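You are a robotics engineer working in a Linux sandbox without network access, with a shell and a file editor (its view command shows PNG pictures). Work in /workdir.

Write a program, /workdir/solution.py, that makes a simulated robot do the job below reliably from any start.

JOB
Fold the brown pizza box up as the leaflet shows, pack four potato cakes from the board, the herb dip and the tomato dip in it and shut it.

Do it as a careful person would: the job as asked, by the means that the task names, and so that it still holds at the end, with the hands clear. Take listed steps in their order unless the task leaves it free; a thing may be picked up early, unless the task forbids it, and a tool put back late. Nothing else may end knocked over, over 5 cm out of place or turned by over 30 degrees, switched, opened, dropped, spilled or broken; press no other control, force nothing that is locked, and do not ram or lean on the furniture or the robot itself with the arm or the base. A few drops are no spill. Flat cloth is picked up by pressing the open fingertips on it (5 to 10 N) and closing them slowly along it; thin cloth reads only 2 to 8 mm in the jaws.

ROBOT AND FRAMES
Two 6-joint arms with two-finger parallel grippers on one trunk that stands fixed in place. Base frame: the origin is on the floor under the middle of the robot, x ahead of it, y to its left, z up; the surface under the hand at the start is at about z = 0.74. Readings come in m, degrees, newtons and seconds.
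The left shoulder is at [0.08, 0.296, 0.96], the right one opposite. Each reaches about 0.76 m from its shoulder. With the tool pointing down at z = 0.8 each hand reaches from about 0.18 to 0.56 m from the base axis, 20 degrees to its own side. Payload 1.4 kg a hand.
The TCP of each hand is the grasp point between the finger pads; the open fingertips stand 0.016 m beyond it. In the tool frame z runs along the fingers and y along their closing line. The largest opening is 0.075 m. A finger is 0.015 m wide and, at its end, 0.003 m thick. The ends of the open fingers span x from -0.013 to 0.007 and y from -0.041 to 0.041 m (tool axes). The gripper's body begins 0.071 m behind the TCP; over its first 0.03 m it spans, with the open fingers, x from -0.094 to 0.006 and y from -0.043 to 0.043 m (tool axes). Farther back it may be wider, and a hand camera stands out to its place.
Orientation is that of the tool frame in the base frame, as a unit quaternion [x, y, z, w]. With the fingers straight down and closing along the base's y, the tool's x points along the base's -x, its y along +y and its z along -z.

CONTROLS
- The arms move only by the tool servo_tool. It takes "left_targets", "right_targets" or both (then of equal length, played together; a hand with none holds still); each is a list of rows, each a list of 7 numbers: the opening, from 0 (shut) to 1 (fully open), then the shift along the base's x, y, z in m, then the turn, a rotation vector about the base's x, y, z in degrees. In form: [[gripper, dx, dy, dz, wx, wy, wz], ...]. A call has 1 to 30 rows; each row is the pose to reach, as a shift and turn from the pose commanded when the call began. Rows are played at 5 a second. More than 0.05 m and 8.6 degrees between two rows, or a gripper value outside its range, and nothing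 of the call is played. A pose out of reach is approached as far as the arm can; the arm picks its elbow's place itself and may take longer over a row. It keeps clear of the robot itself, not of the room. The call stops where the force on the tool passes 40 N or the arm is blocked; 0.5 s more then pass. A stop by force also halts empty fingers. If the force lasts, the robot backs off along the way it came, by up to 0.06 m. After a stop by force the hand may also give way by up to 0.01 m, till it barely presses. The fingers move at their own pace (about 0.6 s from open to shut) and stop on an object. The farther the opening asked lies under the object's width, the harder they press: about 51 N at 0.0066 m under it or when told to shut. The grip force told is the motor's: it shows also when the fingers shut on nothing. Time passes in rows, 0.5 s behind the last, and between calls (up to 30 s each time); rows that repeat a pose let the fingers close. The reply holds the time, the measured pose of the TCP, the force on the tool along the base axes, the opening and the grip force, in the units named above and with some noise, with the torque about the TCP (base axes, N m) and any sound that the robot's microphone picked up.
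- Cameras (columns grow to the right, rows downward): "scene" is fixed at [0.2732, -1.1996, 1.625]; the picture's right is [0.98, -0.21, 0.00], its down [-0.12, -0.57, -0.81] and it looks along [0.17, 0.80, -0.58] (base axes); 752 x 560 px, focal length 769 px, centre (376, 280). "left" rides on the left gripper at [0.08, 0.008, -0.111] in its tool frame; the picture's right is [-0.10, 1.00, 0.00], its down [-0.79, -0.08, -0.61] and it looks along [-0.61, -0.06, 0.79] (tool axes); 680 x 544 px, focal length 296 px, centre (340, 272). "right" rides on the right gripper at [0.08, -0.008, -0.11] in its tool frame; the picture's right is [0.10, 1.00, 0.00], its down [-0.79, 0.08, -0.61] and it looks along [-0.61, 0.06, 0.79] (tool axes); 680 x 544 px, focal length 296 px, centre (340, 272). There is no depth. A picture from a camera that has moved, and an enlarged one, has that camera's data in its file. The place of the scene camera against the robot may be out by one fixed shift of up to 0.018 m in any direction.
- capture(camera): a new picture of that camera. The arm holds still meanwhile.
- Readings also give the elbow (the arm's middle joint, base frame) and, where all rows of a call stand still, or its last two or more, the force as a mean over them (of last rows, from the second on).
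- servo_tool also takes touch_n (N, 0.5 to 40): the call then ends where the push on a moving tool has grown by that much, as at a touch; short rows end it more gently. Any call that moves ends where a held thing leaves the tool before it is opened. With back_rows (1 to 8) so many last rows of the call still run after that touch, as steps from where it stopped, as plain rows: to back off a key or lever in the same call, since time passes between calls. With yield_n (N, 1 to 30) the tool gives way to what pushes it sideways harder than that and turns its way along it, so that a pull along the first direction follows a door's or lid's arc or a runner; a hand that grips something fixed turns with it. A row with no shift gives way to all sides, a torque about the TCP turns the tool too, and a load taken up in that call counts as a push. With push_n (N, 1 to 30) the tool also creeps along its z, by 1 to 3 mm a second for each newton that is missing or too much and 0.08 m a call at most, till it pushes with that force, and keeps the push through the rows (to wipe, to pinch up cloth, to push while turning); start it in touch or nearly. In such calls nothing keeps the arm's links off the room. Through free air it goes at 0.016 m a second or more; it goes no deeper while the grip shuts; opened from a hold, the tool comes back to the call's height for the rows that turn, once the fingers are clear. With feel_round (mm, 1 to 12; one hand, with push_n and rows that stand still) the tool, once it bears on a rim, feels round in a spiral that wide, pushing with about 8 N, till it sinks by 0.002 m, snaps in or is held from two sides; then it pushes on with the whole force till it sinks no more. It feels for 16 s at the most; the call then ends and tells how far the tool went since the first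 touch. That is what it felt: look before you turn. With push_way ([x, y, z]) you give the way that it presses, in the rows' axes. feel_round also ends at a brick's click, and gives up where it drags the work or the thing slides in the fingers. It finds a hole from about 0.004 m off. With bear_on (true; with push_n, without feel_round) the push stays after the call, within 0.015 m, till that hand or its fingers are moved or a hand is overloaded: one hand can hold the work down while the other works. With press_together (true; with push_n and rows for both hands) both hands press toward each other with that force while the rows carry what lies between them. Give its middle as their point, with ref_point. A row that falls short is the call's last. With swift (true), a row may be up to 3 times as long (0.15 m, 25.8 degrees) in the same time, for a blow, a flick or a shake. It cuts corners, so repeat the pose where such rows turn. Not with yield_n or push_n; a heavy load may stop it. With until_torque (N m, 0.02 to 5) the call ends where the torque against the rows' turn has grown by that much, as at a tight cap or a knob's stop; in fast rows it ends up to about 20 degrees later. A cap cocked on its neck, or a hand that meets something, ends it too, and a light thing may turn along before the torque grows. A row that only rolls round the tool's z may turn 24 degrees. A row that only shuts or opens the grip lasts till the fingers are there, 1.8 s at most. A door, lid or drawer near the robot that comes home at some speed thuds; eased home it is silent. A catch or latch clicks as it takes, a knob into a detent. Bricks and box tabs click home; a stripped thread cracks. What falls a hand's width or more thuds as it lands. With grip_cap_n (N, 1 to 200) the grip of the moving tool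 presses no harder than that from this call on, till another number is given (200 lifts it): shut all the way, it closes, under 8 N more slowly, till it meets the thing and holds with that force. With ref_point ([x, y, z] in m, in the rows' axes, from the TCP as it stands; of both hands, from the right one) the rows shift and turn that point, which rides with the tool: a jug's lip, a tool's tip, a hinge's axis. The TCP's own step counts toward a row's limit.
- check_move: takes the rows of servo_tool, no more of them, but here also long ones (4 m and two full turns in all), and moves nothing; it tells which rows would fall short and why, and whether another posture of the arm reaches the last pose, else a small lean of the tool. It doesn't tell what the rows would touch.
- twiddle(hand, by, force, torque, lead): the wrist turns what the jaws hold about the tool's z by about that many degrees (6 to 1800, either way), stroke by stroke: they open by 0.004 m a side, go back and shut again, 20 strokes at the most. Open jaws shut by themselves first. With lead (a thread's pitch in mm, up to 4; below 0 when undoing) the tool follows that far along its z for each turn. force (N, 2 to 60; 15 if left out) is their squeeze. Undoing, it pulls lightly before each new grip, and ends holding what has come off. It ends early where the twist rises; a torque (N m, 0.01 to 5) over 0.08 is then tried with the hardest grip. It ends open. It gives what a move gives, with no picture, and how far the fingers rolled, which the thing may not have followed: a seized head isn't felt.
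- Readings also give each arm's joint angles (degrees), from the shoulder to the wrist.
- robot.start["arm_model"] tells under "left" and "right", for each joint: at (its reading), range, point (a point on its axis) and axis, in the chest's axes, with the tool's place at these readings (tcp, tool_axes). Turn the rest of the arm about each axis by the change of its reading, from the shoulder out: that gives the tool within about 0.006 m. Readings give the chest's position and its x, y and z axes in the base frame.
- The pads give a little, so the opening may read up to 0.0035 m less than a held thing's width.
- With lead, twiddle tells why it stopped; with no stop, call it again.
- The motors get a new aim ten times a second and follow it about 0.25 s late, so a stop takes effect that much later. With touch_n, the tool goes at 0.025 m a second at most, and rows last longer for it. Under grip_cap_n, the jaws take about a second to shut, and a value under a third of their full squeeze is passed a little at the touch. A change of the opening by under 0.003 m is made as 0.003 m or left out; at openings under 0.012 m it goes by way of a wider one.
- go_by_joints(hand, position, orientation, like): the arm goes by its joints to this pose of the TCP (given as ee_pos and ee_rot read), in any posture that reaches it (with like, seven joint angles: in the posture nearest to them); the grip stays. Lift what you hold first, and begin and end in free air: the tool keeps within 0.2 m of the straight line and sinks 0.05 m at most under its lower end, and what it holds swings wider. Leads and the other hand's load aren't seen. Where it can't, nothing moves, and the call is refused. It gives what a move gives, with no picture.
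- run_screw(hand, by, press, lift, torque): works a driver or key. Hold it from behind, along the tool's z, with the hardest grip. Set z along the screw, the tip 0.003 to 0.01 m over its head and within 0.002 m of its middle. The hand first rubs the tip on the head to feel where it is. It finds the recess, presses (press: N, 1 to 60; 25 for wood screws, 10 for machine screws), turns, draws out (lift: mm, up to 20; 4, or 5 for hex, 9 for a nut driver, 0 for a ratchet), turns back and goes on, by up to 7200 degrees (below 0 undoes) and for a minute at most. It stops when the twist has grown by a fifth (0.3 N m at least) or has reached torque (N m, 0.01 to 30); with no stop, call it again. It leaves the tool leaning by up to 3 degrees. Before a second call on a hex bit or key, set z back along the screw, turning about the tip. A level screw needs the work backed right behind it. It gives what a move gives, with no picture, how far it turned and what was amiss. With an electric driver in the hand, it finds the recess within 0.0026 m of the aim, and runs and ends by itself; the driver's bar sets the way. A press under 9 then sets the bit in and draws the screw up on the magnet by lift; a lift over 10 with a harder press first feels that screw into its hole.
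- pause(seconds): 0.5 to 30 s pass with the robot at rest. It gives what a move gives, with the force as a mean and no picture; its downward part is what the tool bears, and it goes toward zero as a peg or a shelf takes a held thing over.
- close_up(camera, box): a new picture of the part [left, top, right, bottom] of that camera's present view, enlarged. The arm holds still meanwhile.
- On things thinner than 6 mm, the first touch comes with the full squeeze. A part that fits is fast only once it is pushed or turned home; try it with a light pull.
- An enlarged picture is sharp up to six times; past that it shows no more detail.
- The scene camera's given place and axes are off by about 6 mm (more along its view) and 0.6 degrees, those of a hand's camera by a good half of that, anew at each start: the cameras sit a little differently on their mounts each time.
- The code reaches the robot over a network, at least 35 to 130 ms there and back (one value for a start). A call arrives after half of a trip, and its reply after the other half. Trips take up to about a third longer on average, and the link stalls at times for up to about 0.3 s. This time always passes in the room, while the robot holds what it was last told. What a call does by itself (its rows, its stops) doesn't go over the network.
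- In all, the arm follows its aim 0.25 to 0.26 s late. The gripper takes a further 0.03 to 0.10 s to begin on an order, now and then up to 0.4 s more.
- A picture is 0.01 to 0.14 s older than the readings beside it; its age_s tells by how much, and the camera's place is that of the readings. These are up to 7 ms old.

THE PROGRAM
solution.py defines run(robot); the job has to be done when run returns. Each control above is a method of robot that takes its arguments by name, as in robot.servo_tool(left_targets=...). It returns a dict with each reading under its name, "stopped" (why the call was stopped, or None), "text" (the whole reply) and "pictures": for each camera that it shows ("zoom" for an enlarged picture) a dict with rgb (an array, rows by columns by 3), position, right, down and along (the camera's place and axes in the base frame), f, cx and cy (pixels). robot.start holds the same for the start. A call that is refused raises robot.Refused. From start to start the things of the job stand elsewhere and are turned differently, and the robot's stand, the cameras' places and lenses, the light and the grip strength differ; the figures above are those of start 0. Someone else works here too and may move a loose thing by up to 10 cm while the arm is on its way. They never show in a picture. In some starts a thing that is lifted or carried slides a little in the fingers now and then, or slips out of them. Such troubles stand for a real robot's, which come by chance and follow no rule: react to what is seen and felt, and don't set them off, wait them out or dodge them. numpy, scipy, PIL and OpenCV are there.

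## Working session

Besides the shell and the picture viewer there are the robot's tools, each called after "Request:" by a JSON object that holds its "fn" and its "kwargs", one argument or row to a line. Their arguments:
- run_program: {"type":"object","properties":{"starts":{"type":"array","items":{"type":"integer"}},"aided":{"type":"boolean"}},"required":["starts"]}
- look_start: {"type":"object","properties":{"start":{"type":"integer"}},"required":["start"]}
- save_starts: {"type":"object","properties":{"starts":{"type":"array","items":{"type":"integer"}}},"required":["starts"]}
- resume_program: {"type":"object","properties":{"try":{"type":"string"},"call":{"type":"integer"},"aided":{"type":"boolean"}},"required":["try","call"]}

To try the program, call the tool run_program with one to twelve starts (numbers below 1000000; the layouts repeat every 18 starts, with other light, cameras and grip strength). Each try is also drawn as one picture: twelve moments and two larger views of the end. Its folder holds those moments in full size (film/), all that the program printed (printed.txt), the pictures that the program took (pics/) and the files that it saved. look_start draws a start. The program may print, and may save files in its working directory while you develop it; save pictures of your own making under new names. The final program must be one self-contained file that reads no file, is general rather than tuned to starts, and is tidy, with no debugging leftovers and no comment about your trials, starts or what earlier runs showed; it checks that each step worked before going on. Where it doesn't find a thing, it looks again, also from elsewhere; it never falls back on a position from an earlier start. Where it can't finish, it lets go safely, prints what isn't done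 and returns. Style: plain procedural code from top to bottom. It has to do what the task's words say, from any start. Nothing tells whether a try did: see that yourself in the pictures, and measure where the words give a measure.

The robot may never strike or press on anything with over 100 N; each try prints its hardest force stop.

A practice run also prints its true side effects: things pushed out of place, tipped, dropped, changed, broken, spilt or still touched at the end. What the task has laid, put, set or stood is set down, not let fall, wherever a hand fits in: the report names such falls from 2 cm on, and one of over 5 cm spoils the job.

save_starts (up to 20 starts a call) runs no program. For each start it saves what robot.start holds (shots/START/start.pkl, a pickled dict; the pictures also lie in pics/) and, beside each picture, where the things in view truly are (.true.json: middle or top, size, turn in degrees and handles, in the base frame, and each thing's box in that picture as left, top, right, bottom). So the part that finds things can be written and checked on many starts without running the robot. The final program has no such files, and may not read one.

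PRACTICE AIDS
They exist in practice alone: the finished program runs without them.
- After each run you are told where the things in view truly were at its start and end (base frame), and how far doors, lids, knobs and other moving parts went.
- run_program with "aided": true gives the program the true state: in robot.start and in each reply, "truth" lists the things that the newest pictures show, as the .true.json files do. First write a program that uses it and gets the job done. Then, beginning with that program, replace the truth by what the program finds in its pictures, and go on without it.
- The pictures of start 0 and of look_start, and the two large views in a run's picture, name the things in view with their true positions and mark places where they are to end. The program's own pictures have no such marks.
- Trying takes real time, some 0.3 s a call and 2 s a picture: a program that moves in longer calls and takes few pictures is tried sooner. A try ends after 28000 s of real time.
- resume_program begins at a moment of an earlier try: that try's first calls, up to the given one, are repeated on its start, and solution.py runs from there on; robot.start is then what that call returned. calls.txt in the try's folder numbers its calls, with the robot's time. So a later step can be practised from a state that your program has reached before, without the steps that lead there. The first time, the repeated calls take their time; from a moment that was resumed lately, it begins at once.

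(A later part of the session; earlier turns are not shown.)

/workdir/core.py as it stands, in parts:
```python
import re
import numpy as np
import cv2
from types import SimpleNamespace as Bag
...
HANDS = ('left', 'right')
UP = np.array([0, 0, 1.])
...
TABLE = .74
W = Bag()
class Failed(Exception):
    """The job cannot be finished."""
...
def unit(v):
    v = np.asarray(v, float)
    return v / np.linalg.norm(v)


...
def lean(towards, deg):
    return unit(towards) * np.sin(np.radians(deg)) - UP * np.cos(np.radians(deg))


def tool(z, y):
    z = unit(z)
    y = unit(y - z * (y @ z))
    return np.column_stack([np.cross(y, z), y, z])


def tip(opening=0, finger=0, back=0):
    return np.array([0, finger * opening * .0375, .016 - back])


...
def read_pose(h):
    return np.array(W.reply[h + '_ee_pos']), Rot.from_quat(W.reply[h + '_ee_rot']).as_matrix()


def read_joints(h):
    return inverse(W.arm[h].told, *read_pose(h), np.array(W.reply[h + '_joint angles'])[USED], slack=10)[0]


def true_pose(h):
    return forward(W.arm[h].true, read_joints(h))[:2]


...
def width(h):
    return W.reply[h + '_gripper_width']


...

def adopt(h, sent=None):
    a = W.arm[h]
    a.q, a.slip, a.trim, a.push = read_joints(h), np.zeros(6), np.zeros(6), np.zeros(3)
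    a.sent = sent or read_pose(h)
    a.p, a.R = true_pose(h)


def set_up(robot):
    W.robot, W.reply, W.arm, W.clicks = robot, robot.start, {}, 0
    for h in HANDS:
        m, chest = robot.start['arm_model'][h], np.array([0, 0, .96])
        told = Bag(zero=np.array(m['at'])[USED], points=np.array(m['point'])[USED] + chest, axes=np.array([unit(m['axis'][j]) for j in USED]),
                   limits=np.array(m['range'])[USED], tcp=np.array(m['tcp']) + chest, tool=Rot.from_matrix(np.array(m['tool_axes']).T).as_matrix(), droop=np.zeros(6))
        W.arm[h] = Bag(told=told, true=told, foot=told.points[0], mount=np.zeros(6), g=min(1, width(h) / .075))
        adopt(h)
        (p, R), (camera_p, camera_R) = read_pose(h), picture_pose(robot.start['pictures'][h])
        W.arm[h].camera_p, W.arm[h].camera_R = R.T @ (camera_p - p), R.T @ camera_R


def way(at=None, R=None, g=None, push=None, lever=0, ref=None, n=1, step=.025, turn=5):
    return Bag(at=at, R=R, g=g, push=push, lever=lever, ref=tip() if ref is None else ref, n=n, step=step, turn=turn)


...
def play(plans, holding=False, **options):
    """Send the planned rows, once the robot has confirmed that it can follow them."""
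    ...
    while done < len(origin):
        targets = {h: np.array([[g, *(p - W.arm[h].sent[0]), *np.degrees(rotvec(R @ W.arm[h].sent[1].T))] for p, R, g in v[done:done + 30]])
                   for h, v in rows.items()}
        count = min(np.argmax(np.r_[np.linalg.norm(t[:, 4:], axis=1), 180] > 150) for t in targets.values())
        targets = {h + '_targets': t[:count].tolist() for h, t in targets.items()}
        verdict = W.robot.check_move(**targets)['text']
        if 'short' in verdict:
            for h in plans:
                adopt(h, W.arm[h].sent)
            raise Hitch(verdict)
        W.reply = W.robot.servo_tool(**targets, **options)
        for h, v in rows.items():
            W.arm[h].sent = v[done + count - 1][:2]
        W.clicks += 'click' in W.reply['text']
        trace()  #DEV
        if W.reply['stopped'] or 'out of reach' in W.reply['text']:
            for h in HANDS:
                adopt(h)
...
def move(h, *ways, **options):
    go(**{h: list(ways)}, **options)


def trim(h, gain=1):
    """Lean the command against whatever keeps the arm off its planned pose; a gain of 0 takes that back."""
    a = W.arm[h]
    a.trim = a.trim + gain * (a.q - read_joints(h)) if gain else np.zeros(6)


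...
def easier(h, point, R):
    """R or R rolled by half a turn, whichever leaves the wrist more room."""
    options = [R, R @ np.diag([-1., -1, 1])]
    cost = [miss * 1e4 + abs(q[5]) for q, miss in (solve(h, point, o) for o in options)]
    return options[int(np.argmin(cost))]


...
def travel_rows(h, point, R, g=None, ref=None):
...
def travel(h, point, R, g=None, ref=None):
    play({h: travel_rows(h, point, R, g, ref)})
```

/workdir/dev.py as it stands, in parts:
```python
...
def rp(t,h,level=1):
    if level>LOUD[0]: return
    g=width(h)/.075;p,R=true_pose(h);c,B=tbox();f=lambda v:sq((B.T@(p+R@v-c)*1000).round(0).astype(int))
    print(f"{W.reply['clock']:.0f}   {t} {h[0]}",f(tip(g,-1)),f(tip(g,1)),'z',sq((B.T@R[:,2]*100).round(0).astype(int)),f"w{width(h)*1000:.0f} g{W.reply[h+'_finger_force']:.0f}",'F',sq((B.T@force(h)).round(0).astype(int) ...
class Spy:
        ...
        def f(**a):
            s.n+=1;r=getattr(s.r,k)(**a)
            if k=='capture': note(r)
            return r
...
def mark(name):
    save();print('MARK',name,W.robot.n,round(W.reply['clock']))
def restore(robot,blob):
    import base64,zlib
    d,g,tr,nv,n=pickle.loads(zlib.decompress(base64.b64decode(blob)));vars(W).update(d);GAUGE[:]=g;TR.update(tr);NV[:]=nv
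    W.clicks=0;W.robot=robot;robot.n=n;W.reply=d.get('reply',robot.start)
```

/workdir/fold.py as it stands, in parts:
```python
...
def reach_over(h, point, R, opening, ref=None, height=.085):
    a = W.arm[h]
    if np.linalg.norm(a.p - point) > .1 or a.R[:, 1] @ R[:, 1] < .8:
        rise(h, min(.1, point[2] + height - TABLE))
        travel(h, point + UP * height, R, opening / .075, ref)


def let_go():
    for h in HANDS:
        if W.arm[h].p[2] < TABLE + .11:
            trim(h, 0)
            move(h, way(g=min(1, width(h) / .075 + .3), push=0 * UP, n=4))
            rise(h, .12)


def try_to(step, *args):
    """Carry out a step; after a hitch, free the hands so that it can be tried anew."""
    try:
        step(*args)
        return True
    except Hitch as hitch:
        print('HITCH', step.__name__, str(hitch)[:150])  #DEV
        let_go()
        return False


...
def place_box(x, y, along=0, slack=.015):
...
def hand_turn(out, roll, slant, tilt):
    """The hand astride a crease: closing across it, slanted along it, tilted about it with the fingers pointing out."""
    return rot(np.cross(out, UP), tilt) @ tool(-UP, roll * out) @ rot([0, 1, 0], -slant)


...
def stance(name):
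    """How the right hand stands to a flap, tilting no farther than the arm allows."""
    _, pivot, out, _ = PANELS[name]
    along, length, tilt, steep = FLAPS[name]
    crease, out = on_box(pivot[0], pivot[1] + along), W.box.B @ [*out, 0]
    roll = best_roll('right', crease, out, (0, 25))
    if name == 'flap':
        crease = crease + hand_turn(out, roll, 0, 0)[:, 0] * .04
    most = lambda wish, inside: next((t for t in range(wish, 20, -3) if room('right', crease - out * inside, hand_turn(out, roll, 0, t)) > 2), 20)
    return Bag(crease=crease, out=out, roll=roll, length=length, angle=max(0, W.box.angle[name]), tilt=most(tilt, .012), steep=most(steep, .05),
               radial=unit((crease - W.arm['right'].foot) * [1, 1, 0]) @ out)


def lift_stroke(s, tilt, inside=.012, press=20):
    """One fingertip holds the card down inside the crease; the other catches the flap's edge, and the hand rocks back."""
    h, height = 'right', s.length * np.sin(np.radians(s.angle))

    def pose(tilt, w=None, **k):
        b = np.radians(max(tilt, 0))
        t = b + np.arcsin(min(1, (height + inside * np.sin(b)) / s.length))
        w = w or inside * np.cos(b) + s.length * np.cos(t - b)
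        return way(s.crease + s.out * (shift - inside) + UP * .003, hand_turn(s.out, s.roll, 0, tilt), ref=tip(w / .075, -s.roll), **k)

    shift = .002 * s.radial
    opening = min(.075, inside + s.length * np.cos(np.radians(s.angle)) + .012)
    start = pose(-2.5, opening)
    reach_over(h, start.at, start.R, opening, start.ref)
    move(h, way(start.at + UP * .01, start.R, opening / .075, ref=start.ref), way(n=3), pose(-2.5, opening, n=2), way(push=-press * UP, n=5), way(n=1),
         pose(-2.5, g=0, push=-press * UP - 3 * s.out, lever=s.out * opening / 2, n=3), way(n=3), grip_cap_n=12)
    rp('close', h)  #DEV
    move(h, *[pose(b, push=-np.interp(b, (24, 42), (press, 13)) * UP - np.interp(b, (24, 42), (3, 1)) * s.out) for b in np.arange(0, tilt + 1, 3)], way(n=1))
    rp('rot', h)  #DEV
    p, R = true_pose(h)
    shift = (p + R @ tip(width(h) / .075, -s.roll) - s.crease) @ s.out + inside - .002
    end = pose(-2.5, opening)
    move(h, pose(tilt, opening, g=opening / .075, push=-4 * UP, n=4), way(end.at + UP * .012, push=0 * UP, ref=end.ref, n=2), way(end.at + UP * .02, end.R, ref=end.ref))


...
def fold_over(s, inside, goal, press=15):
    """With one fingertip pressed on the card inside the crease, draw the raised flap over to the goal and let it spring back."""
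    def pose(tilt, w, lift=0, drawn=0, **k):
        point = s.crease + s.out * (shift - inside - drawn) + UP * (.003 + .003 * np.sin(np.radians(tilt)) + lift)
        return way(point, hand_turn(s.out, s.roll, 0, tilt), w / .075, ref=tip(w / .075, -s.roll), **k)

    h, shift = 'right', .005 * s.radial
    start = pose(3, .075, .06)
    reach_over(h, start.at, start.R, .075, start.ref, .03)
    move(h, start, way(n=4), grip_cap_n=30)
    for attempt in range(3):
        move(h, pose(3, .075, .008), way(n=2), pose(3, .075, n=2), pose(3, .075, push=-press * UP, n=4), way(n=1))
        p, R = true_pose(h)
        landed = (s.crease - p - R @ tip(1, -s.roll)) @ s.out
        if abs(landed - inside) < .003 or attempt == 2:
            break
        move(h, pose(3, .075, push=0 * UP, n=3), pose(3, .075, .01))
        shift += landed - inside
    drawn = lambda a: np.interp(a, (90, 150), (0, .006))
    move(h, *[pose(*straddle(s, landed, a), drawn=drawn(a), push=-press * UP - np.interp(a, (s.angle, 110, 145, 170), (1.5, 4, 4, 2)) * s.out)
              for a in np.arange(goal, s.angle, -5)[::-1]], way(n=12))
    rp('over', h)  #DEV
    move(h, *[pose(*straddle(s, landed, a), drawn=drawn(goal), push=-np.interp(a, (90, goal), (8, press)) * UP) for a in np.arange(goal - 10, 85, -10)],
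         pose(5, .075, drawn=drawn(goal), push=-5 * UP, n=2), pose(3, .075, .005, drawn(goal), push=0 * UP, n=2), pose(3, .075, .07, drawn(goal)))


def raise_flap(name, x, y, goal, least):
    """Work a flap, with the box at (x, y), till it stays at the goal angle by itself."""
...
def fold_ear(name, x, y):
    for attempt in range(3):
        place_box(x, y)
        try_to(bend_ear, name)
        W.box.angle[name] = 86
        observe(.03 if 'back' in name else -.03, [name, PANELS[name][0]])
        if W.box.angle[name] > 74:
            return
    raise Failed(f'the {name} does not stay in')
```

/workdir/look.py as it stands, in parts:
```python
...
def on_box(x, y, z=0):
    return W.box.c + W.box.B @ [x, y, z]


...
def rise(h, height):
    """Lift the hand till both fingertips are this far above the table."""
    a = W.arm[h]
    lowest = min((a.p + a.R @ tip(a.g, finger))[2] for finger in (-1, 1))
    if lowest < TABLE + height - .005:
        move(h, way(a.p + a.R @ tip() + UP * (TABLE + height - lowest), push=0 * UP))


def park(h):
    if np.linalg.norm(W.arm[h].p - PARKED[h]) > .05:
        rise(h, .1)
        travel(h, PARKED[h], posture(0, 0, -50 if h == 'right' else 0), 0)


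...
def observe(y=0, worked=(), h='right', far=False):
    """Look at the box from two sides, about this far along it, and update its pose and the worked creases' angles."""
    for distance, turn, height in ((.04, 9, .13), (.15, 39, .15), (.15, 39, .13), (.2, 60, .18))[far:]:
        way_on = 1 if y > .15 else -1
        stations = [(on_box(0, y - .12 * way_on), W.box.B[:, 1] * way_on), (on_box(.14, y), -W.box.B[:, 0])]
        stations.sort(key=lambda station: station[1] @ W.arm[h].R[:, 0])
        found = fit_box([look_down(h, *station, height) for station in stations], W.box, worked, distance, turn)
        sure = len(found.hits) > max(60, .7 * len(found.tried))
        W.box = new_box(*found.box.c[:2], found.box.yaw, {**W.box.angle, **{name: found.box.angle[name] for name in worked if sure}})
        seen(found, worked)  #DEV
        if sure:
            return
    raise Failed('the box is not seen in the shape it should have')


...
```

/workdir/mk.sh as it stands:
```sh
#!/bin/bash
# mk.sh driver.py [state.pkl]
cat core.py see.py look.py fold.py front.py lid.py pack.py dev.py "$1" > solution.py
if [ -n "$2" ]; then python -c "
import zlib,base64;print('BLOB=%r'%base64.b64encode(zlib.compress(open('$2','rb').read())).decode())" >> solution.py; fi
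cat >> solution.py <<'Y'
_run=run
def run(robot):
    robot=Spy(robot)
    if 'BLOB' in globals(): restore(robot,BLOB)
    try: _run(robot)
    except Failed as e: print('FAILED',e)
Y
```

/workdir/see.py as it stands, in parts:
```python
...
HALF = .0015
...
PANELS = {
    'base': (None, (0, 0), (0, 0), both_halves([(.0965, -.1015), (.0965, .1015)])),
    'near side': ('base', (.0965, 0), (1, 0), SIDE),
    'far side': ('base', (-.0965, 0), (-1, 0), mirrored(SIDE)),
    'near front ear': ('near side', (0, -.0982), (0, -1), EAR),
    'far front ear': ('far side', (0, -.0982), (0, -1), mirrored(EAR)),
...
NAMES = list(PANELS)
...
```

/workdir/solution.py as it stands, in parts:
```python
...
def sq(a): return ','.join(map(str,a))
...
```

View /workdir/runs/076_start0/see661.jpg

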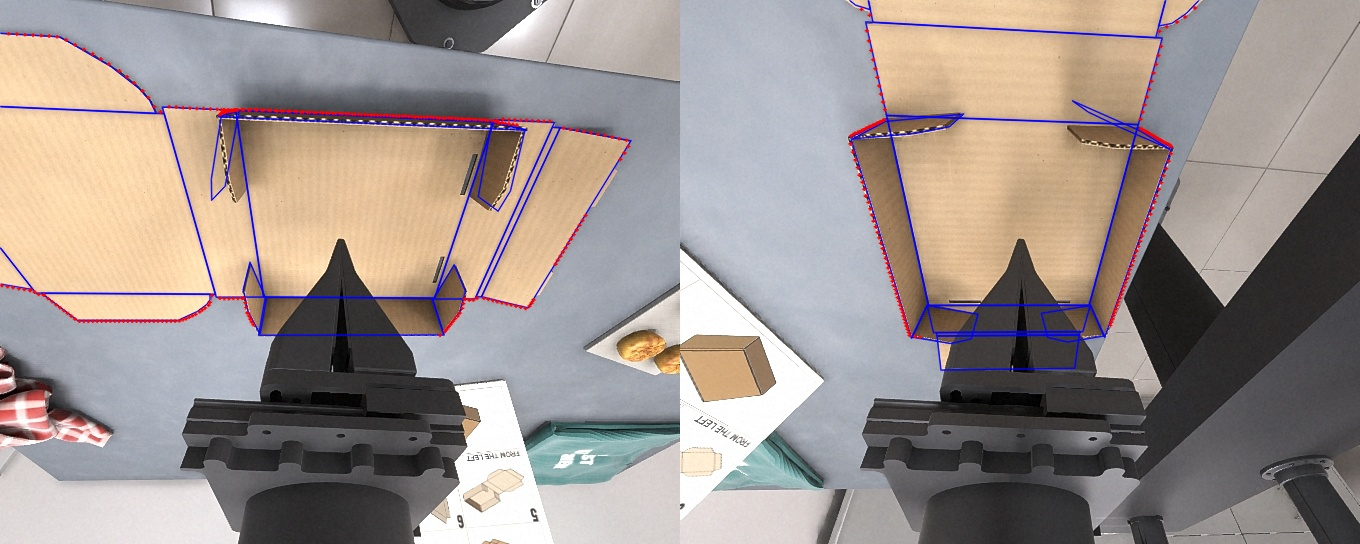

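```bash
cd /workdir; python - <<'E'
s=open('core.py').read()
s=s.replace('''def adopt(h, sent=None):
    a = W.arm[h]
    a.q, a.slip, a.trim, a.push = read_joints(h), np.zeros(6), np.zeros(6), np.zeros(3)
    a.sent = sent or read_pose(h)
    a.p, a.R = true_pose(h)
''','''def adopt(h):
    """Plan on from where the arm really is."""
    a = W.arm[h]
    a.q, a.slip, a.trim, a.push = read_joints(h), np.zeros(6), np.zeros(6), np.zeros(3)
    a.p, a.R = true_pose(h)


def regain(h):
    """After a stop the commanded pose is only roughly known; in free air, command a known one."""
    a = W.arm[h]
    if a.lost:
        joints = list(W.reply[h + '_joint angles'])
        W.reply = W.robot.go_by_joints(hand=h, position=a.sent[0].tolist(), orientation=Rot.from_matrix(a.sent[1]).as_quat().tolist(), like=joints)
        a.lost = False
''')
s=s.replace("mount=np.zeros(6), g=min(1, width(h) / .075))","mount=np.zeros(6), g=min(1, width(h) / .075), sent=read_pose(h), lost=False)")
s=s.replace("                adopt(h, W.arm[h].sent)\n","                adopt(h)\n").replace('''            for h in HANDS:
                adopt(h)
            row =''','''            for h in HANDS:
                adopt(h)
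                W.arm[h].sent, W.arm[h].lost = read_pose(h), True
            row =''')
s=s.replace("    play({h: travel_rows(h, point, R, g, ref)})","    regain(h)\n    play({h: travel_rows(h, point, R, g, ref)})")
open('core.py','w').write(s)
s=open('look.py').read()
s=s.replace("way_on = 1 if y > .15 else -1","way_on = 1 if y > .1 else -1").replace("max(60, .7 * len(found.tried))","max(60, .62 * len(found.tried))")
open('look.py','w').write(s)
s=open('fold.py').read()
s=s.replace("observe(.03 if 'back' in name else -.03, [name, PANELS[name][0]])\n        if W.box.angle[name] > 74:","observe(.11 if 'back' in name else -.11, [name])\n        if W.box.angle[name] > 70:")
s=s.replace("- np.interp(a, (s.angle, 110, 145, 170), (1.5, 4, 4, 2)) * s.out)","- np.interp(a, (s.angle, 110, 145, 170), (1.5, 4, 4, 2)) * s.inward)")
s=s.replace("push=-press * UP - 3 * s.out,","push=-press * UP - 3 * s.inward,").replace("(3, 1)) * s.out)","(3, 1)) * s.inward)")
s=s.replace('''    return Bag(crease=crease, out=out, roll=roll, length=length, angle=max(0, W.box.angle[name]), tilt=most(tilt, .012), steep=most(steep, .05),
               radial=unit((crease - W.arm['right'].foot) * [1, 1, 0]) @ out)''','''    radial = unit((crease - W.arm['right'].foot) * [1, 1, 0]) @ out
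    return Bag(crease=crease, out=out, roll=roll, length=length, angle=max(0, W.box.angle[name]), tilt=most(tilt, .012), steep=most(steep, .05),
               radial=radial, inward=-out * (1 - .3 * max(radial, 0)))''')
s=s.replace("- np.interp(a, (s.angle, 110, 145, 170), (1.5, 4, 4, 2)) * s.inward","+ np.interp(a, (s.angle, 110, 145, 170), (1.5, 4, 4, 2)) * s.inward").replace("- 3 * s.inward","+ 3 * s.inward").replace("- np.interp(b, (24, 42), (3, 1)) * s.inward","+ np.interp(b, (24, 42), (3, 1)) * s.inward")
open('fold.py','w').write(s)
s=open('dev.py').read()
s=s.replace("    W.clicks=0;","    for a in W.arm.values(): a.lost=getattr(a,'lost',True)\n    W.clicks=0;")
open('dev.py','w').write(s)
E
cat > front.py <<'E'


# ---------------------------------------------------------------- the front wall

FRONT = ['front wall', 'wall top', 'inner wall']
# Stages of the roll: the angle of the front wall and of the two creases above it, the hand's tilt, and the jaws' spare width once they span the wall.
ROLL = [(12, 8, 44, None), (30, 12, 47, None), (45, 17, 48, None), (55, 23, 46, None), (62, 31, 45, None), (62, 32, 45, .018), (67, 42, 44, .004),
        (72, 54, 36, 0), (79, 63, 26, 0), (85, 72, 14, 0), (89, 81, 4, 0), (90, 90, 0, 0)]


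def hold_down(h, spot, press):
    R = easier(h, spot, hand_turn(W.box.B[:, 1] * (1 if h == 'left' else -1), 1, 0, 22))
    reach_over(h, spot, R, .002, height=.1)
    move(h, way(spot + UP * .015, R, 0), way(n=1), way(spot + UP * .003, n=2), way(push=-press * UP, n=4))


def curl(*angles):
    """Where (outward, up) from the front crease the finger meets the inner wall's outer face, and that face's normal."""
    a = np.radians(np.cumsum(angles))
    normal = np.array([np.sin(a[2]), -np.cos(a[2])])
    return np.array([np.cos(a), np.sin(a)]) @ [.051, .0069, .035] + HALF * normal, normal


def front_pose(point, tilt, w=0, push=(0, 0)):
    """The left hand with its inner fingertip at this point (outward, up) from the front crease."""
    out = -W.box.B[:, 1]
    roll = max((1, -1), key=lambda r: hand_turn(out, r, 0, 0)[:, 0] @ W.box.B[:, 0])
    return way(on_box(.05, -.1015 - point[0], HALF + point[1]), hand_turn(out, roll, 22, -tilt), w / .075, push[0] * out + push[1] * UP, ref=tip(w / .075, -roll), step=.012)


def roll_pose(wall, top, tilt, spare):
    point, normal = curl(wall, top, top)
    t, a = np.radians([tilt, wall])
    point = point + normal * .003 * np.clip(np.cos(np.radians(tilt - wall - 2 * top)), 0, 1)
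    w = 0 if spare is None else (HALF - point @ [np.sin(a), -np.cos(a)]) / np.sin(a + t) + spare
    push = -normal * .17 * (.4 * top + 9.5) - np.array([np.interp(top, (36, 60, 90), (0, 4, 3)), 0])
    return front_pose(point, tilt, w, push * (top < 85))


def roll_through(stages):
    for stage in stages:
        move('left', roll_pose(*stage), way(n=1))
        rp(f'roll{stage[:2]}', 'left')  #DEV
        if stage[0] > 40 and stage[3] != .018:
            trim('left', .7)
    trim('left', 0)


def scoop_front():
    """While the right hand holds the box down, the left slides under the inner wall and pushes the front wall up."""
    hold_down('right', on_box(.035, .025), 15)
    start = front_pose((.122, .009), 42)
    reach_over('left', start.at, start.R, 0, start.ref, .07)
    move('left', start, way(n=2), front_pose((.09, .009), 42, push=(-1, 0)), grip_cap_n=40)
    roll_through(ROLL[:5])
    move('left', roll_pose(*ROLL[2]), front_pose((.075, .065), 47), front_pose((.11, .1), 47))


def roll_front():
    """The left hand rolls the inner wall over the ears and pinches it to the front wall; the right presses the rim till the tabs click."""
    angles = [W.box.angle[name] for name in FRONT]
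    stages = [stage for stage in ROLL if stage[0] + 2 * stage[1] > min(sum(angles), 180)]
    point, normal = curl(*angles)
    start = front_pose(point + normal * .02, stages[0][2], roll_pose(*stages[0]).g * .075)
    hold_down('right', on_box(.035, .025), 15)
    reach_over('left', start.at, start.R, start.g * .075, start.ref, .06)
    move('left', start, way(n=2), grip_cap_n=40)
    roll_through(stages)
    move('left', way(g=0, n=12), grip_cap_n=14)
    rp('pinch', 'left')  #DEV
    press_rim(-.065)


def press_rim(x):
    h, spot, inward = 'right', on_box(x, -.0945, .058), W.box.B[:, 1]
    R = max((tool(lean(-inward, 15), roll * W.box.B[:, 0]) for roll in (1, -1)), key=lambda R: R[:, 0] @ inward)
    move(h, way(push=0 * UP, n=3), way(W.arm[h].p + UP * .07))
    travel(h, spot + inward * .05 + UP * .03, R, 0)
    move(h, way(spot + UP * .015), way(n=2), way(spot, n=2), way(push=-5 * UP, n=2))
    clicks = W.clicks
    for press in (12, 18, 24, 29, 34):
        move(h, way(push=-press * UP, n=2), way(n=2))
        rp(f'press{press}', h)  #DEV
        if W.clicks > clicks:
            break
    move(h, way(push=0 * UP, n=3), way(spot + UP * .02), way(spot + inward * .05 + UP * .05))


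def clear_hands():
    move('left', way(g=1, push=0 * UP, n=6))
    park('left')
    rise('right', .1)


def raise_front(x, y):
    for attempt in range(4):
        raise_flap('inner wall', x, y, 24, 20)
        place_box(x, y, -.1)
        try_to(scoop_front)
        park('left')
        W.box.angle.update(zip(FRONT, (28, 10, 28)))
        observe(-.13, FRONT[::2])
        if W.box.angle['front wall'] > 15:
            return
        W.box.angle['wall top'] = 0
        observe(-.19, FRONT[::2])
    raise Failed('the front wall does not stay up')


def latch_front(x, y):
    for attempt in range(4):
        place_box(x, y, -.05, .01)
        clicks = W.clicks
        try_to(roll_front)
        clear_hands()
        W.box.angle.update(zip(FRONT, (90, 90, 90) if W.clicks > clicks else (50, 45, 70)))
        observe(-.1, FRONT[:1] if W.clicks > clicks else FRONT)
        if W.box.angle['front wall'] > 82 and W.box.angle['inner wall'] > 80:
            W.box.angle.update({name: 89 for name in NAMES[1:10]})
            return
    raise Failed('the front wall does not click home')
E
cat > e4.py <<'E'
def run(robot):
    LOUD[0]=1;HIDE.extend(['ear'])
    food=min(f.at[1] for f in W.food);y=min(-.28,food-.305);x=max(.39,W.edge+.065)
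    for n in NAMES[3:7]: W.box.angle[n]=86
    raise_front(x,y);mark('up')
    latch_front(x,min(-.18,food-.205));mark('latched')
E
./mk.sh e4.py runs/076_start0/st721.pkl; python - <<'E'
import numpy as np
# old formula vs new for the fingertip offset
for wall,top,tilt in((12,8,50),(62,31,45),(72,54,36),(90,90,0)): print(np.sin(np.radians(tilt + 180 - wall - 2 * top) - np.pi / 2),np.cos(np.radians(tilt - wall - 2 * top)))
E
```

```text
0.9271838545667874 0.9271838545667874
0.19080899537654486 0.19080899537654492
-0.8090169943749475 -0.8090169943749473
-1.2246467991473532e-16 -1.8369701987210297e-16
```

Request:
{"fn": "resume_program", "kwargs": {
  "try": "076_start0",
  "call": 721,
  "aided": true
}}

```text
start 0: the program ran to its end; ended at 1167 s after 109 calls; force stops 0; side effects: cake box roll is still touched; cake box inner is still touched; picture: runs/077_start0/film.png
truly, at the start (base frame, m): brown pizza box middle [0.413, -0.176, 0.741], turned -142.0 degrees; potato cake middle [0.521, 0.133, 0.758], turned -109.0 degrees; brown pizza box inside top [0.414, -0.177, 0.743], turned -142.0 degrees; potato cake middle [0.547, 0.215, 0.758], turned -39.0 degrees; potato cake middle [0.464, 0.244, 0.758], turned 101.0 degrees; potato cake middle [0.439, 0.162, 0.758], turned 31.0 degrees; herb dip middle [0.353, 0.19, 0.761], turned 71.0 degrees; tomato dip middle [0.381, 0.272, 0.761], turned 71.0 degrees; brown pizza box front wall middle [0.335, -0.076, 0.741], turned to -0.0 degrees (shut 90.0, open 0.0); brown pizza box wall top middle [0.317, -0.053, 0.741], turned to -0.0 degrees (shut 90.0, open 0.0); brown pizza box inner wall middle [0.299, -0.031, 0.741], turned to 0.0 degrees (shut 90.0, open 0.0); brown pizza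 box right front ear middle [0.239, -0.151, 0.741], turned to -0.0 degrees (shut 90.0, open 0.0); board middle [0.45, 0.202, 0.744], turned 71.0 degrees; brown pizza box right side middle [0.317, -0.251, 0.741], turned to 0.0 degrees (shut 90.0, open 0.0); brown pizza box left front ear middle [0.43, 0.0, 0.741], turned to -0.0 degrees (shut 90.0, open 0.0); brown pizza box left side middle [0.509, -0.1, 0.741], turned to 0.0 degrees (shut 90.0, open 0.0)
truly, at the end (base frame, m): brown pizza box middle [0.391, -0.179, 0.741], turned -179.0 degrees; potato cake middle [0.521, 0.133, 0.758], turned -109.0 degrees; brown pizza box inside top [0.391, -0.18, 0.743], turned -179.0 degrees; potato cake middle [0.547, 0.215, 0.758], turned -39.0 degrees; potato cake middle [0.464, 0.244, 0.758], turned 101.0 degrees; potato cake middle [0.439, 0.162, 0.758], turned 31.0 degrees; herb dip middle [0.353, 0.19, 0.761], turned 71.0 degrees; tomato dip middle [0.381, 0.272, 0.761], turned 71.0 degrees; brown pizza box left front ear middle [0.46, -0.083, 0.77], turned to 96.8 degrees (shut 90.0, open 0.0); brown pizza box right front ear middle [0.322, -0.087, 0.768], turned to 101.0 degrees (shut 90.0, open 0.0); brown pizza box wall top middle [0.39, -0.08, 0.795], turned to 46.5 degrees (shut 90.0, open 0.0); brown pizza box inner wall middle [0.391, -0.106, 0.788], turned to 63.9 degrees (shut 90.0, open 0.0); brown pizza box front wall middle [0.39, -0.077, 0.767], turned to 90.9 degrees (shut 90.0, open 0.0); brown pizza box left side middle [0.49, -0.177, 0.767], turned to 84.5 degrees (shut 90.0, open 0.0); brown pizza box right side middle [0.294, -0.18, 0.767], turned to 88.0 degrees (shut 90.0, open 0.0); brown pizza box right back ear middle [0.324, -0.277, 0.768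], turned to 90.0 degrees (shut 90.0, open 0.0)
truly, parts that move: brown pizza box front wall turns from 90 (shut) to 0 (open) degrees: -0 at the start, -0.7 to 93.2 on the way, 90.9 at the end; brown pizza box wall top turns from 90 (shut) to 0 (open) degrees: -0 at the start, -0 to 46.5 on the way, 46.5 at the end; brown pizza box inner wall turns from 90 (shut) to 0 (open) degrees: 0 at the start, 0 to 82.3 on the way, 63.9 at the end; brown pizza box right front ear turns from 90 (shut) to 0 (open) degrees: -0 at the start, -13.3 to 164.7 on the way, 101 at the end; brown pizza box right side turns from 90 (shut) to 0 (open) degrees: 0 at the start, 0 to 142.5 on the way, 88 at the end; brown pizza box left front ear turns from 90 (shut) to 0 (open) degrees: -0 at the start, -2.5 to 156.1 on the way, 96.8 at the end; brown pizza box left side turns from 90 (shut) to 0 (open) degrees: 0 at the start, 0 to 134.7 on the way, 84.5 at the end; brown pizza box back wall turns from 90 (shut) to 0 (open) degrees: 0 at the start, -0.4 to 4.5 on the way, 0.1 at the end
 iw=20 ls=81 rs=84 wt=5
1081   roll(12, 8) l 47,-185,34 47,-185,34 z -38,66,-65 w0 g38 F -3,4,-4 fw=10 iw=28 rs=84 wt=11
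1082   roll(30, 12) l 48,-172,60 48,-172,60 z -38,69,-62 w0 g39 F 0,-4,-5 fw=22 iw=33 rs=84 wt=14
1084   roll(45, 17) l 45,-143,90 45,-143,90 z -39,72,-58 w0 g39 F 0,-2,-3 fw=41 iw=39 rs=84 wt=16
1085   roll(55, 23) l 51,-125,87 51,-125,87 z -37,68,-63 w0 g39 F 2,-7,2 fw=55 iw=39 rs=84 wt=16
1087   roll(62, 31) l 50,-106,84 50,-106,84 z -37,66,-65 w0 g40 F 3,-8,3 fw=69 iw=40 rs=84 wt=17
1102 see769 @387,-284,181 d1,-2,-0.1 226/268 fw=28 iw=24 | fw=32 iw=22 ls=80 rs=84 wt=8
MARK up 769 1102
1121 see783 @390,-179,181 d1,0,-0.6 310/327 | fw=32 iw=22 ls=80 rs=84 wt=8
1134   roll(45, 17) l 44,-142,90 44,-142,90 z -38,72,-58 w0 g39 F 0,-2,-4 fw=54 iw=26 rs=84 wt=9
1135   roll(55, 23) l 49,-127,87 49,-127,87 z -36,68,-64 w0 g40 F 0,-4,-2 fw=62 iw=28 rs=84 wt=11
1136   roll(62, 31) l 52,-116,71 52,-116,71 z -36,63,-69 w0 g40 F 3,-7,3 fw=74 iw=28 rs=84 wt=11
1138   roll(62, 32) l 50,-102,84 49,-141,44 z -36,67,-65 w56 g0 F 0,0,5 fw=81 iw=30 rs=84 wt=11
1139   roll(67, 42) l 50,-87,74 50,-121,41 z -35,66,-67 w48 g1 F 4,-5,5 fw=91 iw=35 rs=84 wt=15
1140   roll(72, 54) l 50,-77,59 49,-111,34 z -36,56,-75 w42 g0 F 3,-8,8 fw=93 iw=49 rs=83 wt=36
1142   roll(79, 63) l 48,-71,58 47,-104,40 z -36,43,-83 w38 g0 F 4,-9,13 fw=93 iw=51 rs=83 wt=36
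1144   roll(85, 72) l 47,-74,54 46,-104,47 z -39,23,-89 w31 g6 F 6,-10,21 fw=92 iw=67 rs=82 wt=27
1145   roll(89, 81) l 45,-78,50 44,-104,48 z -39,8,-92 w26 g28 F 7,-8,26 fw=92 iw=82 rs=83 wt=17
1146   roll(90, 90) l 45,-77,47 44,-103,46 z -41,2,-91 w26 g30 F 10,-11,30 fw=92 iw=82 rs=84 wt=18
1150   pinch l 43,-77,54 43,-102,53 z -41,3,-91 w26 g13 F 5,-7,14 fw=92 iw=81 rs=85 wt=22
1159   press12 r -64,-94,57 -64,-94,57 z 0,-25,-97 w0 g39 F 0,1,17 fw=91 iw=82 ls=84 rs=87 wt=25
1161   press18 r -63,-94,56 -63,-94,56 z 0,-25,-97 w0 g39 F 0,1,20 fw=91 iw=80 ls=85 rs=87 wt=28
1163   press24 r -61,-92,53 -61,-92,53 z 1,-24,-97 w0 g39 F 0,2,26 fw=91 iw=78 ls=85 rs=88 wt=30
1164   press29 r -59,-91,49 -59,-91,49 z 2,-24,-97 w0 g40 F 0,0,29 fw=91 iw=78 ls=85 rs=88 wt=31
HITCH roll_front right hand would fall short: row 2, 3, 4 (row 2: the arm would meet the other arm; short by 0.007 m and 1.0 degrees; no clear posture reaches the last
1167 EXTRA ["left hand out of reach, approached as far as the arm can: row 1 (row 1: the arm can't take that pose from this posture; short by 0.0 m and 3.0 degrees)"]
FAILED a move fell short
```

```bash
cd /workdir; python - <<'E'
s=open('core.py').read()
s=s.replace('''    a = W.arm[h]
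    a.trim = a.trim + gain * (a.q - read_joints(h)) if gain else np.zeros(6)
''','''    a, q = W.arm[h], read_joints(h)
    a.trim, a.q = a.trim + gain * (a.q - q) if gain else np.zeros(6), q
''')
open('core.py','w').write(s)
s=open('fold.py').read()
a=s.index('def let_go');b=s.index('def try_to')
s=s[:a]+'''def let_go():
    for h in HANDS[::-1] * 3:
        if W.arm[h].p[2] < TABLE + .11:
            with suppress(Hitch):
                trim(h, 0)
                move(h, way(g=min(1, width(h) / .075 + .3), push=0 * UP, n=4))
                rise(h, .12)


'''+s[b:]
open('fold.py','w').write(s)
s=open('core.py').read()
s=s.replace("import re\n","import re\nfrom contextlib import suppress\n")
open('core.py','w').write(s)
s=open('front.py').read()
s=s.replace("[.051, .0069, .035]","[.051, .0069, .038]").replace("on_box(.05, -.1015","on_box(.055, -.1015").replace("press_rim(-.065)","press_rim(-.07)")
s=s.replace("push = -normal * .17 * (.4 * top + 9.5)","push = -normal * .15 * min(.4 * top + 9.5, .6 * top)")
s=s.replace("raise_flap('inner wall', x, y, 24, 20)","raise_flap('inner wall', x, y, 30, 22)")
s=s.replace("        rp(f'roll{stage[:2]}', 'left')  #DEV","        rp(f'roll{stage[:2]} e{sq((W.box.B.T@(true_pose(\"left\")[0]-W.arm[\"left\"].p)*1000).round().astype(int))}', 'left')  #DEV")
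open('front.py','w').write(s)
E
./mk.sh e4.py runs/076_start0/st721.pkl;  python -c "import ast;ast.parse(open('solution.py').read())"; grep -v EXTRA runs/046_start3/printed.txt | cut -c1-150 | sed -n 4,30p | grep -v "^ "| sed 's/@[^ ]* //; s/ l[bf]e=[0-9]*//g; s/ r[bf]e=[0-9]*//g'
```

```text
396 half l 45,-143,90 45,-143,90 z -39,72,-57 w0 g36 F 0,-3,-4 180 t0 fw=45 iw=43 rs=83 wt=8
398 up l 50,-104,85 50,-104,85 z -37,67,-65 w0 g36 F 2,-6,4 180 t0 fw=69 iw=48 rs=83 wt=10
400 over l 53,-85,77 52,-119,43 z -36,66,-66 w48 g1 F 3,-4,6 180 t0 fw=84 iw=52 rs=83 wt=11
401 flat l 52,-73,59 52,-107,34 z -37,56,-74 w43 g2 F 3,-3,7 180 t0 fw=91 iw=75 rs=83 wt=15
402 down l 51,-76,40 51,-110,23 z -37,40,-84 w38 g2 F 2,-2,6 180 t0 fw=90 iw=114 rs=83 wt=11
404 in l 49,-79,37 49,-109,30 z -38,21,-90 w30 g2 F 3,-4,8 180 t0 fw=90 iw=117 rs=84 wt=14
405 near l 49,-85,32 49,-109,30 z -38,6,-92 w24 g26 F 3,-3,11 180 t0 fw=90 iw=118 rs=85 wt=26
409 shut l 48,-90,28 48,-107,29 z -39,-2,-92 w17 g10 F 4,-7,11 180 t0 fw=90 iw=124 rs=87 wt=37
MARK 408.9
room 41.214410976865445
416 above r -64,-98,74 -64,-98,74 z 0,-26,-97 w0 g41 F 5,5,1 180 t0 fw=90 iw=121 ls=88 rs=88 wt=58
417 on r -61,-96,54 -61,-96,54 z 1,-25,-97 w0 g41 F -2,1,7 180 t0 fw=90 iw=120 ls=88 rs=88 wt=59
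418 p10 r -61,-95,54 -61,-95,54 z 1,-25,-97 w0 g41 F 0,0,12 180 t0 fw=90 iw=119 ls=88 rs=88 wt=60
420 p16 r -60,-95,53 -60,-95,53 z 2,-25,-97 w0 g40 F -1,0,18 180 t0 fw=90 iw=119 ls=88 rs=88 wt=61
421 p22 r -58,-94,51 -58,-94,51 z 2,-24,-97 w0 g41 F 0,0,23 180 t0 fw=90 iw=117 ls=88 rs=88 wt=63
422 p28 r -56,-92,46 -56,-92,46 z 3,-23,-97 w0 g41 F -2,-1,28 180 t0 fw=90 iw=110 ls=88 rs=88 wt=70
423 p34 r -55,-91,44 -55,-91,44 z 3,-23,-97 w0 g41 F -1,0,32 180 t0 fw=90 iw=101 ls=89 rs=89 wt=80
425 off r -67,-47,105 -67,-47,105 z 0,-26,-97 w0 g41 F -5,-2,0 180 t0 fw=90 iw=100 ls=89 rs=89 wt=80
427 open l 51,-65,12 50,-140,14 z -38,-3,-92 w75 g0 F -1,1,1 180 t0 fw=90 iw=101 ls=89 rs=89 wt=78
```

Request:
{"fn": "resume_program", "kwargs": {
  "try": "076_start0",
  "call": 721,
  "aided": true
}}

```text
start 0: the program ran to its end; ended at 1272 s after 192 calls; force stops 0; side effects: none; picture: runs/078_start0/film.png
truly, at the start (base frame, m): brown pizza box middle [0.413, -0.176, 0.741], turned -142.0 degrees; potato cake middle [0.521, 0.133, 0.758], turned -109.0 degrees; brown pizza box inside top [0.414, -0.177, 0.743], turned -142.0 degrees; potato cake middle [0.547, 0.215, 0.758], turned -39.0 degrees; potato cake middle [0.464, 0.244, 0.758], turned 101.0 degrees; potato cake middle [0.439, 0.162, 0.758], turned 31.0 degrees; herb dip middle [0.353, 0.19, 0.761], turned 71.0 degrees; tomato dip middle [0.381, 0.272, 0.761], turned 71.0 degrees; brown pizza box front wall middle [0.335, -0.076, 0.741], turned to -0.0 degrees (shut 90.0, open 0.0); brown pizza box wall top middle [0.317, -0.053, 0.741], turned to -0.0 degrees (shut 90.0, open 0.0); brown pizza box inner wall middle [0.299, -0.031, 0.741], turned to 0.0 degrees (shut 90.0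, open 0.0); brown pizza box right front ear middle [0.239, -0.151, 0.741], turned to -0.0 degrees (shut 90.0, open 0.0); board middle [0.45, 0.202, 0.744], turned 71.0 degrees; brown pizza box right side middle [0.317, -0.251, 0.741], turned to 0.0 degrees (shut 90.0, open 0.0); brown pizza box left front ear middle [0.43, 0.0, 0.741], turned to -0.0 degrees (shut 90.0, open 0.0); brown pizza box left side middle [0.509, -0.1, 0.741], turned to 0.0 degrees (shut 90.0, open 0.0)
truly, at the end (base frame, m): brown pizza box middle [0.387, -0.282, 0.741], turned -180.0 degrees; potato cake middle [0.521, 0.133, 0.758], turned -109.0 degrees; brown pizza box inside top [0.387, -0.284, 0.743], turned -180.0 degrees; potato cake middle [0.547, 0.215, 0.758], turned -39.0 degrees; potato cake middle [0.464, 0.244, 0.758], turned 101.0 degrees; potato cake middle [0.439, 0.162, 0.758], turned 31.0 degrees; herb dip middle [0.353, 0.19, 0.761], turned 71.0 degrees; tomato dip middle [0.381, 0.272, 0.761], turned 71.0 degrees; brown pizza box inner wall middle [0.386, -0.106, 0.767], turned to 32.6 degrees (shut 90.0, open 0.0); brown pizza box right front ear middle [0.316, -0.184, 0.77], turned to 88.6 degrees (shut 90.0, open 0.0); brown pizza box wall top middle [0.386, -0.127, 0.748], turned to 6.0 degrees (shut 90.0, open 0.0); brown pizza box front wall middle [0.386, -0.155, 0.744], turned to 6.5 degrees (shut 90.0, open 0.0); brown pizza box left front ear middle [0.463, -0.181, 0.775], turned to 84.3 degrees (shut 90.0, open 0.0); brown pizza box right side middle [0.288, -0.283, 0.767], turned to 83.6 degrees (shut 90.0, open 0.0); brown pizza box left side middle [0.492, -0.281, 0.766], turned to 71.1 degrees (shut 90.0, open 0.0); board middle [0.45, 0.202, 0.744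], turned 71.0 degrees
truly, parts that move: brown pizza box front wall turns from 90 (shut) to 0 (open) degrees: -0 at the start, -0.3 to 24.7 on the way, 6.5 at the end; brown pizza box wall top turns from 90 (shut) to 0 (open) degrees: -0 at the start, -0 to 16.8 on the way, 6 at the end; brown pizza box inner wall turns from 90 (shut) to 0 (open) degrees: 0 at the start, 0 to 70.6 on the way, 32.6 at the end; brown pizza box right front ear turns from 90 (shut) to 0 (open) degrees: -0 at the start, -0 to 88.9 on the way, 88.6 at the end; brown pizza box right side turns from 90 (shut) to 0 (open) degrees: 0 at the start, 0 to 89.9 on the way, 83.6 at the end; brown pizza box left front ear turns from 90 (shut) to 0 (open) degrees: -0 at the start, -0 to 133.6 on the way, 84.3 at the end; brown pizza box left side turns from 90 (shut) to 0 (open) degrees: 0 at the start, 0 to 80.9 on the way, 71.1 at the end; brown pizza box right back ear turns from 90 (shut) to 0 (open) degrees: 90.1 at the start, 89.9 to 90.1 on the way, 89.9 at the end
9 rs=84 wt=17
1124   roll(55, 23) e1,11,15 l 54,-114,104 54,-114,104 z -38,70,-60 w0 g39 F 2,-5,1 fw=5 iw=32 rs=84 wt=6
1125   roll(62, 31) e4,0,-3 l 58,-104,83 58,-104,83 z -37,65,-66 w0 g39 F 3,-6,2 fw=5 iw=32 rs=84 wt=6
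1141 see799 @387,-284,181 d2,-3,0.4 240/284 fw=2 iw=27 | fw=5 iw=32 ls=71 rs=84 wt=6
1147 see805 @386,-282,181 d1,0,0.3 196/246 fw=3 iw=41 | fw=5 iw=32 ls=71 rs=84 wt=6
1161   roll(12, 8) e-2,5,6 l 53,-187,35 53,-187,35 z -38,66,-65 w0 g40 F -1,4,-3 fw=9 iw=33 rs=84 wt=7
1163   roll(30, 12) e-2,0,1 l 53,-176,61 53,-176,61 z -38,68,-62 w0 g39 F 0,-1,-4 fw=17 iw=42 rs=84 wt=11
1164   roll(45, 17) e-2,-3,-2 l 53,-155,78 53,-155,78 z -39,68,-62 w0 g39 F 0,-3,-4 fw=25 iw=53 rs=84 wt=15
1166   roll(55, 23) e2,9,12 l 57,-118,100 57,-118,100 z -38,70,-61 w0 g40 F 2,-5,1 fw=6 iw=33 rs=84 wt=6
1167   roll(62, 31) e4,1,-5 l 59,-104,81 59,-104,81 z -37,65,-66 w0 g40 F 3,-6,1 fw=6 iw=33 rs=84 wt=6
1182 see835 @387,-285,181 d2,-2,0.4 233/280 fw=3 iw=27 | fw=6 iw=33 ls=71 rs=84 wt=6
1188 see841 @387,-283,181 d1,0,0.5 207/246 fw=4 iw=41 | fw=6 iw=33 ls=71 rs=84 wt=6
1203   roll(12, 8) e-1,5,4 l 55,-187,33 55,-187,33 z -39,66,-65 w0 g40 F -2,3,-3 fw=9 iw=33 rs=84 wt=7
1204   roll(30, 12) e0,2,1 l 55,-174,61 55,-174,61 z -38,68,-62 w0 g39 F 0,-4,-4 fw=19 iw=41 rs=84 wt=10
1206   roll(45, 17) e-1,7,7 l 54,-144,87 54,-144,87 z -39,70,-60 w0 g39 F 0,-1,-3 fw=6 iw=33 rs=84 wt=6
1207   roll(55, 23) e1,4,5 l 56,-123,93 56,-123,93 z -38,68,-62 w0 g39 F 2,-5,2 fw=6 iw=33 rs=84 wt=6
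1208   roll(62, 31) e4,-4,-6 l 59,-109,80 59,-109,80 z -37,64,-67 w0 g40 F 4,-5,2 fw=6 iw=33 rs=84 wt=6
1224 see871 @387,-285,181 d1,-2,0.4 238/281 fw=4 iw=27 | fw=6 iw=33 ls=71 rs=84 wt=6
1230 see877 @387,-283,181 d1,0,0.4 209/247 fw=4 iw=42 | fw=6 iw=33 ls=71 rs=84 wt=6
1244   roll(12, 8) e0,5,6 l 55,-188,34 55,-188,34 z -39,66,-65 w0 g40 F -2,3,-3 fw=9 iw=33 rs=84 wt=7
1246   roll(30, 12) e-2,1,0 l 53,-175,59 53,-175,59 z -38,68,-62 w0 g39 F 1,-2,-5 fw=18 iw=40 rs=84 wt=10
1247   roll(45, 17) e-3,6,5 l 52,-146,85 52,-146,85 z -39,70,-60 w0 g39 F -1,-1,-3 fw=6 iw=33 rs=84 wt=6
1249   roll(55, 23) e2,5,6 l 57,-122,94 57,-122,94 z -38,68,-62 w0 g39 F 2,-5,0 fw=6 iw=33 rs=84 wt=6
1250   roll(62, 31) e4,-2,-5 l 59,-107,81 59,-107,81 z -37,64,-67 w0 g40 F 3,-5,2 fw=6 iw=33 rs=84 wt=6
1266 see907 @387,-285,181 d1,-3,0.4 236/283 fw=4 iw=27 | fw=6 iw=33 ls=71 rs=84 wt=6
1272 see913 @386,-283,181 d1,0,0.4 198/246 fw=5 iw=41 | fw=6 iw=33 ls=71 rs=84 wt=6
FAILED the front wall does not stay up
```

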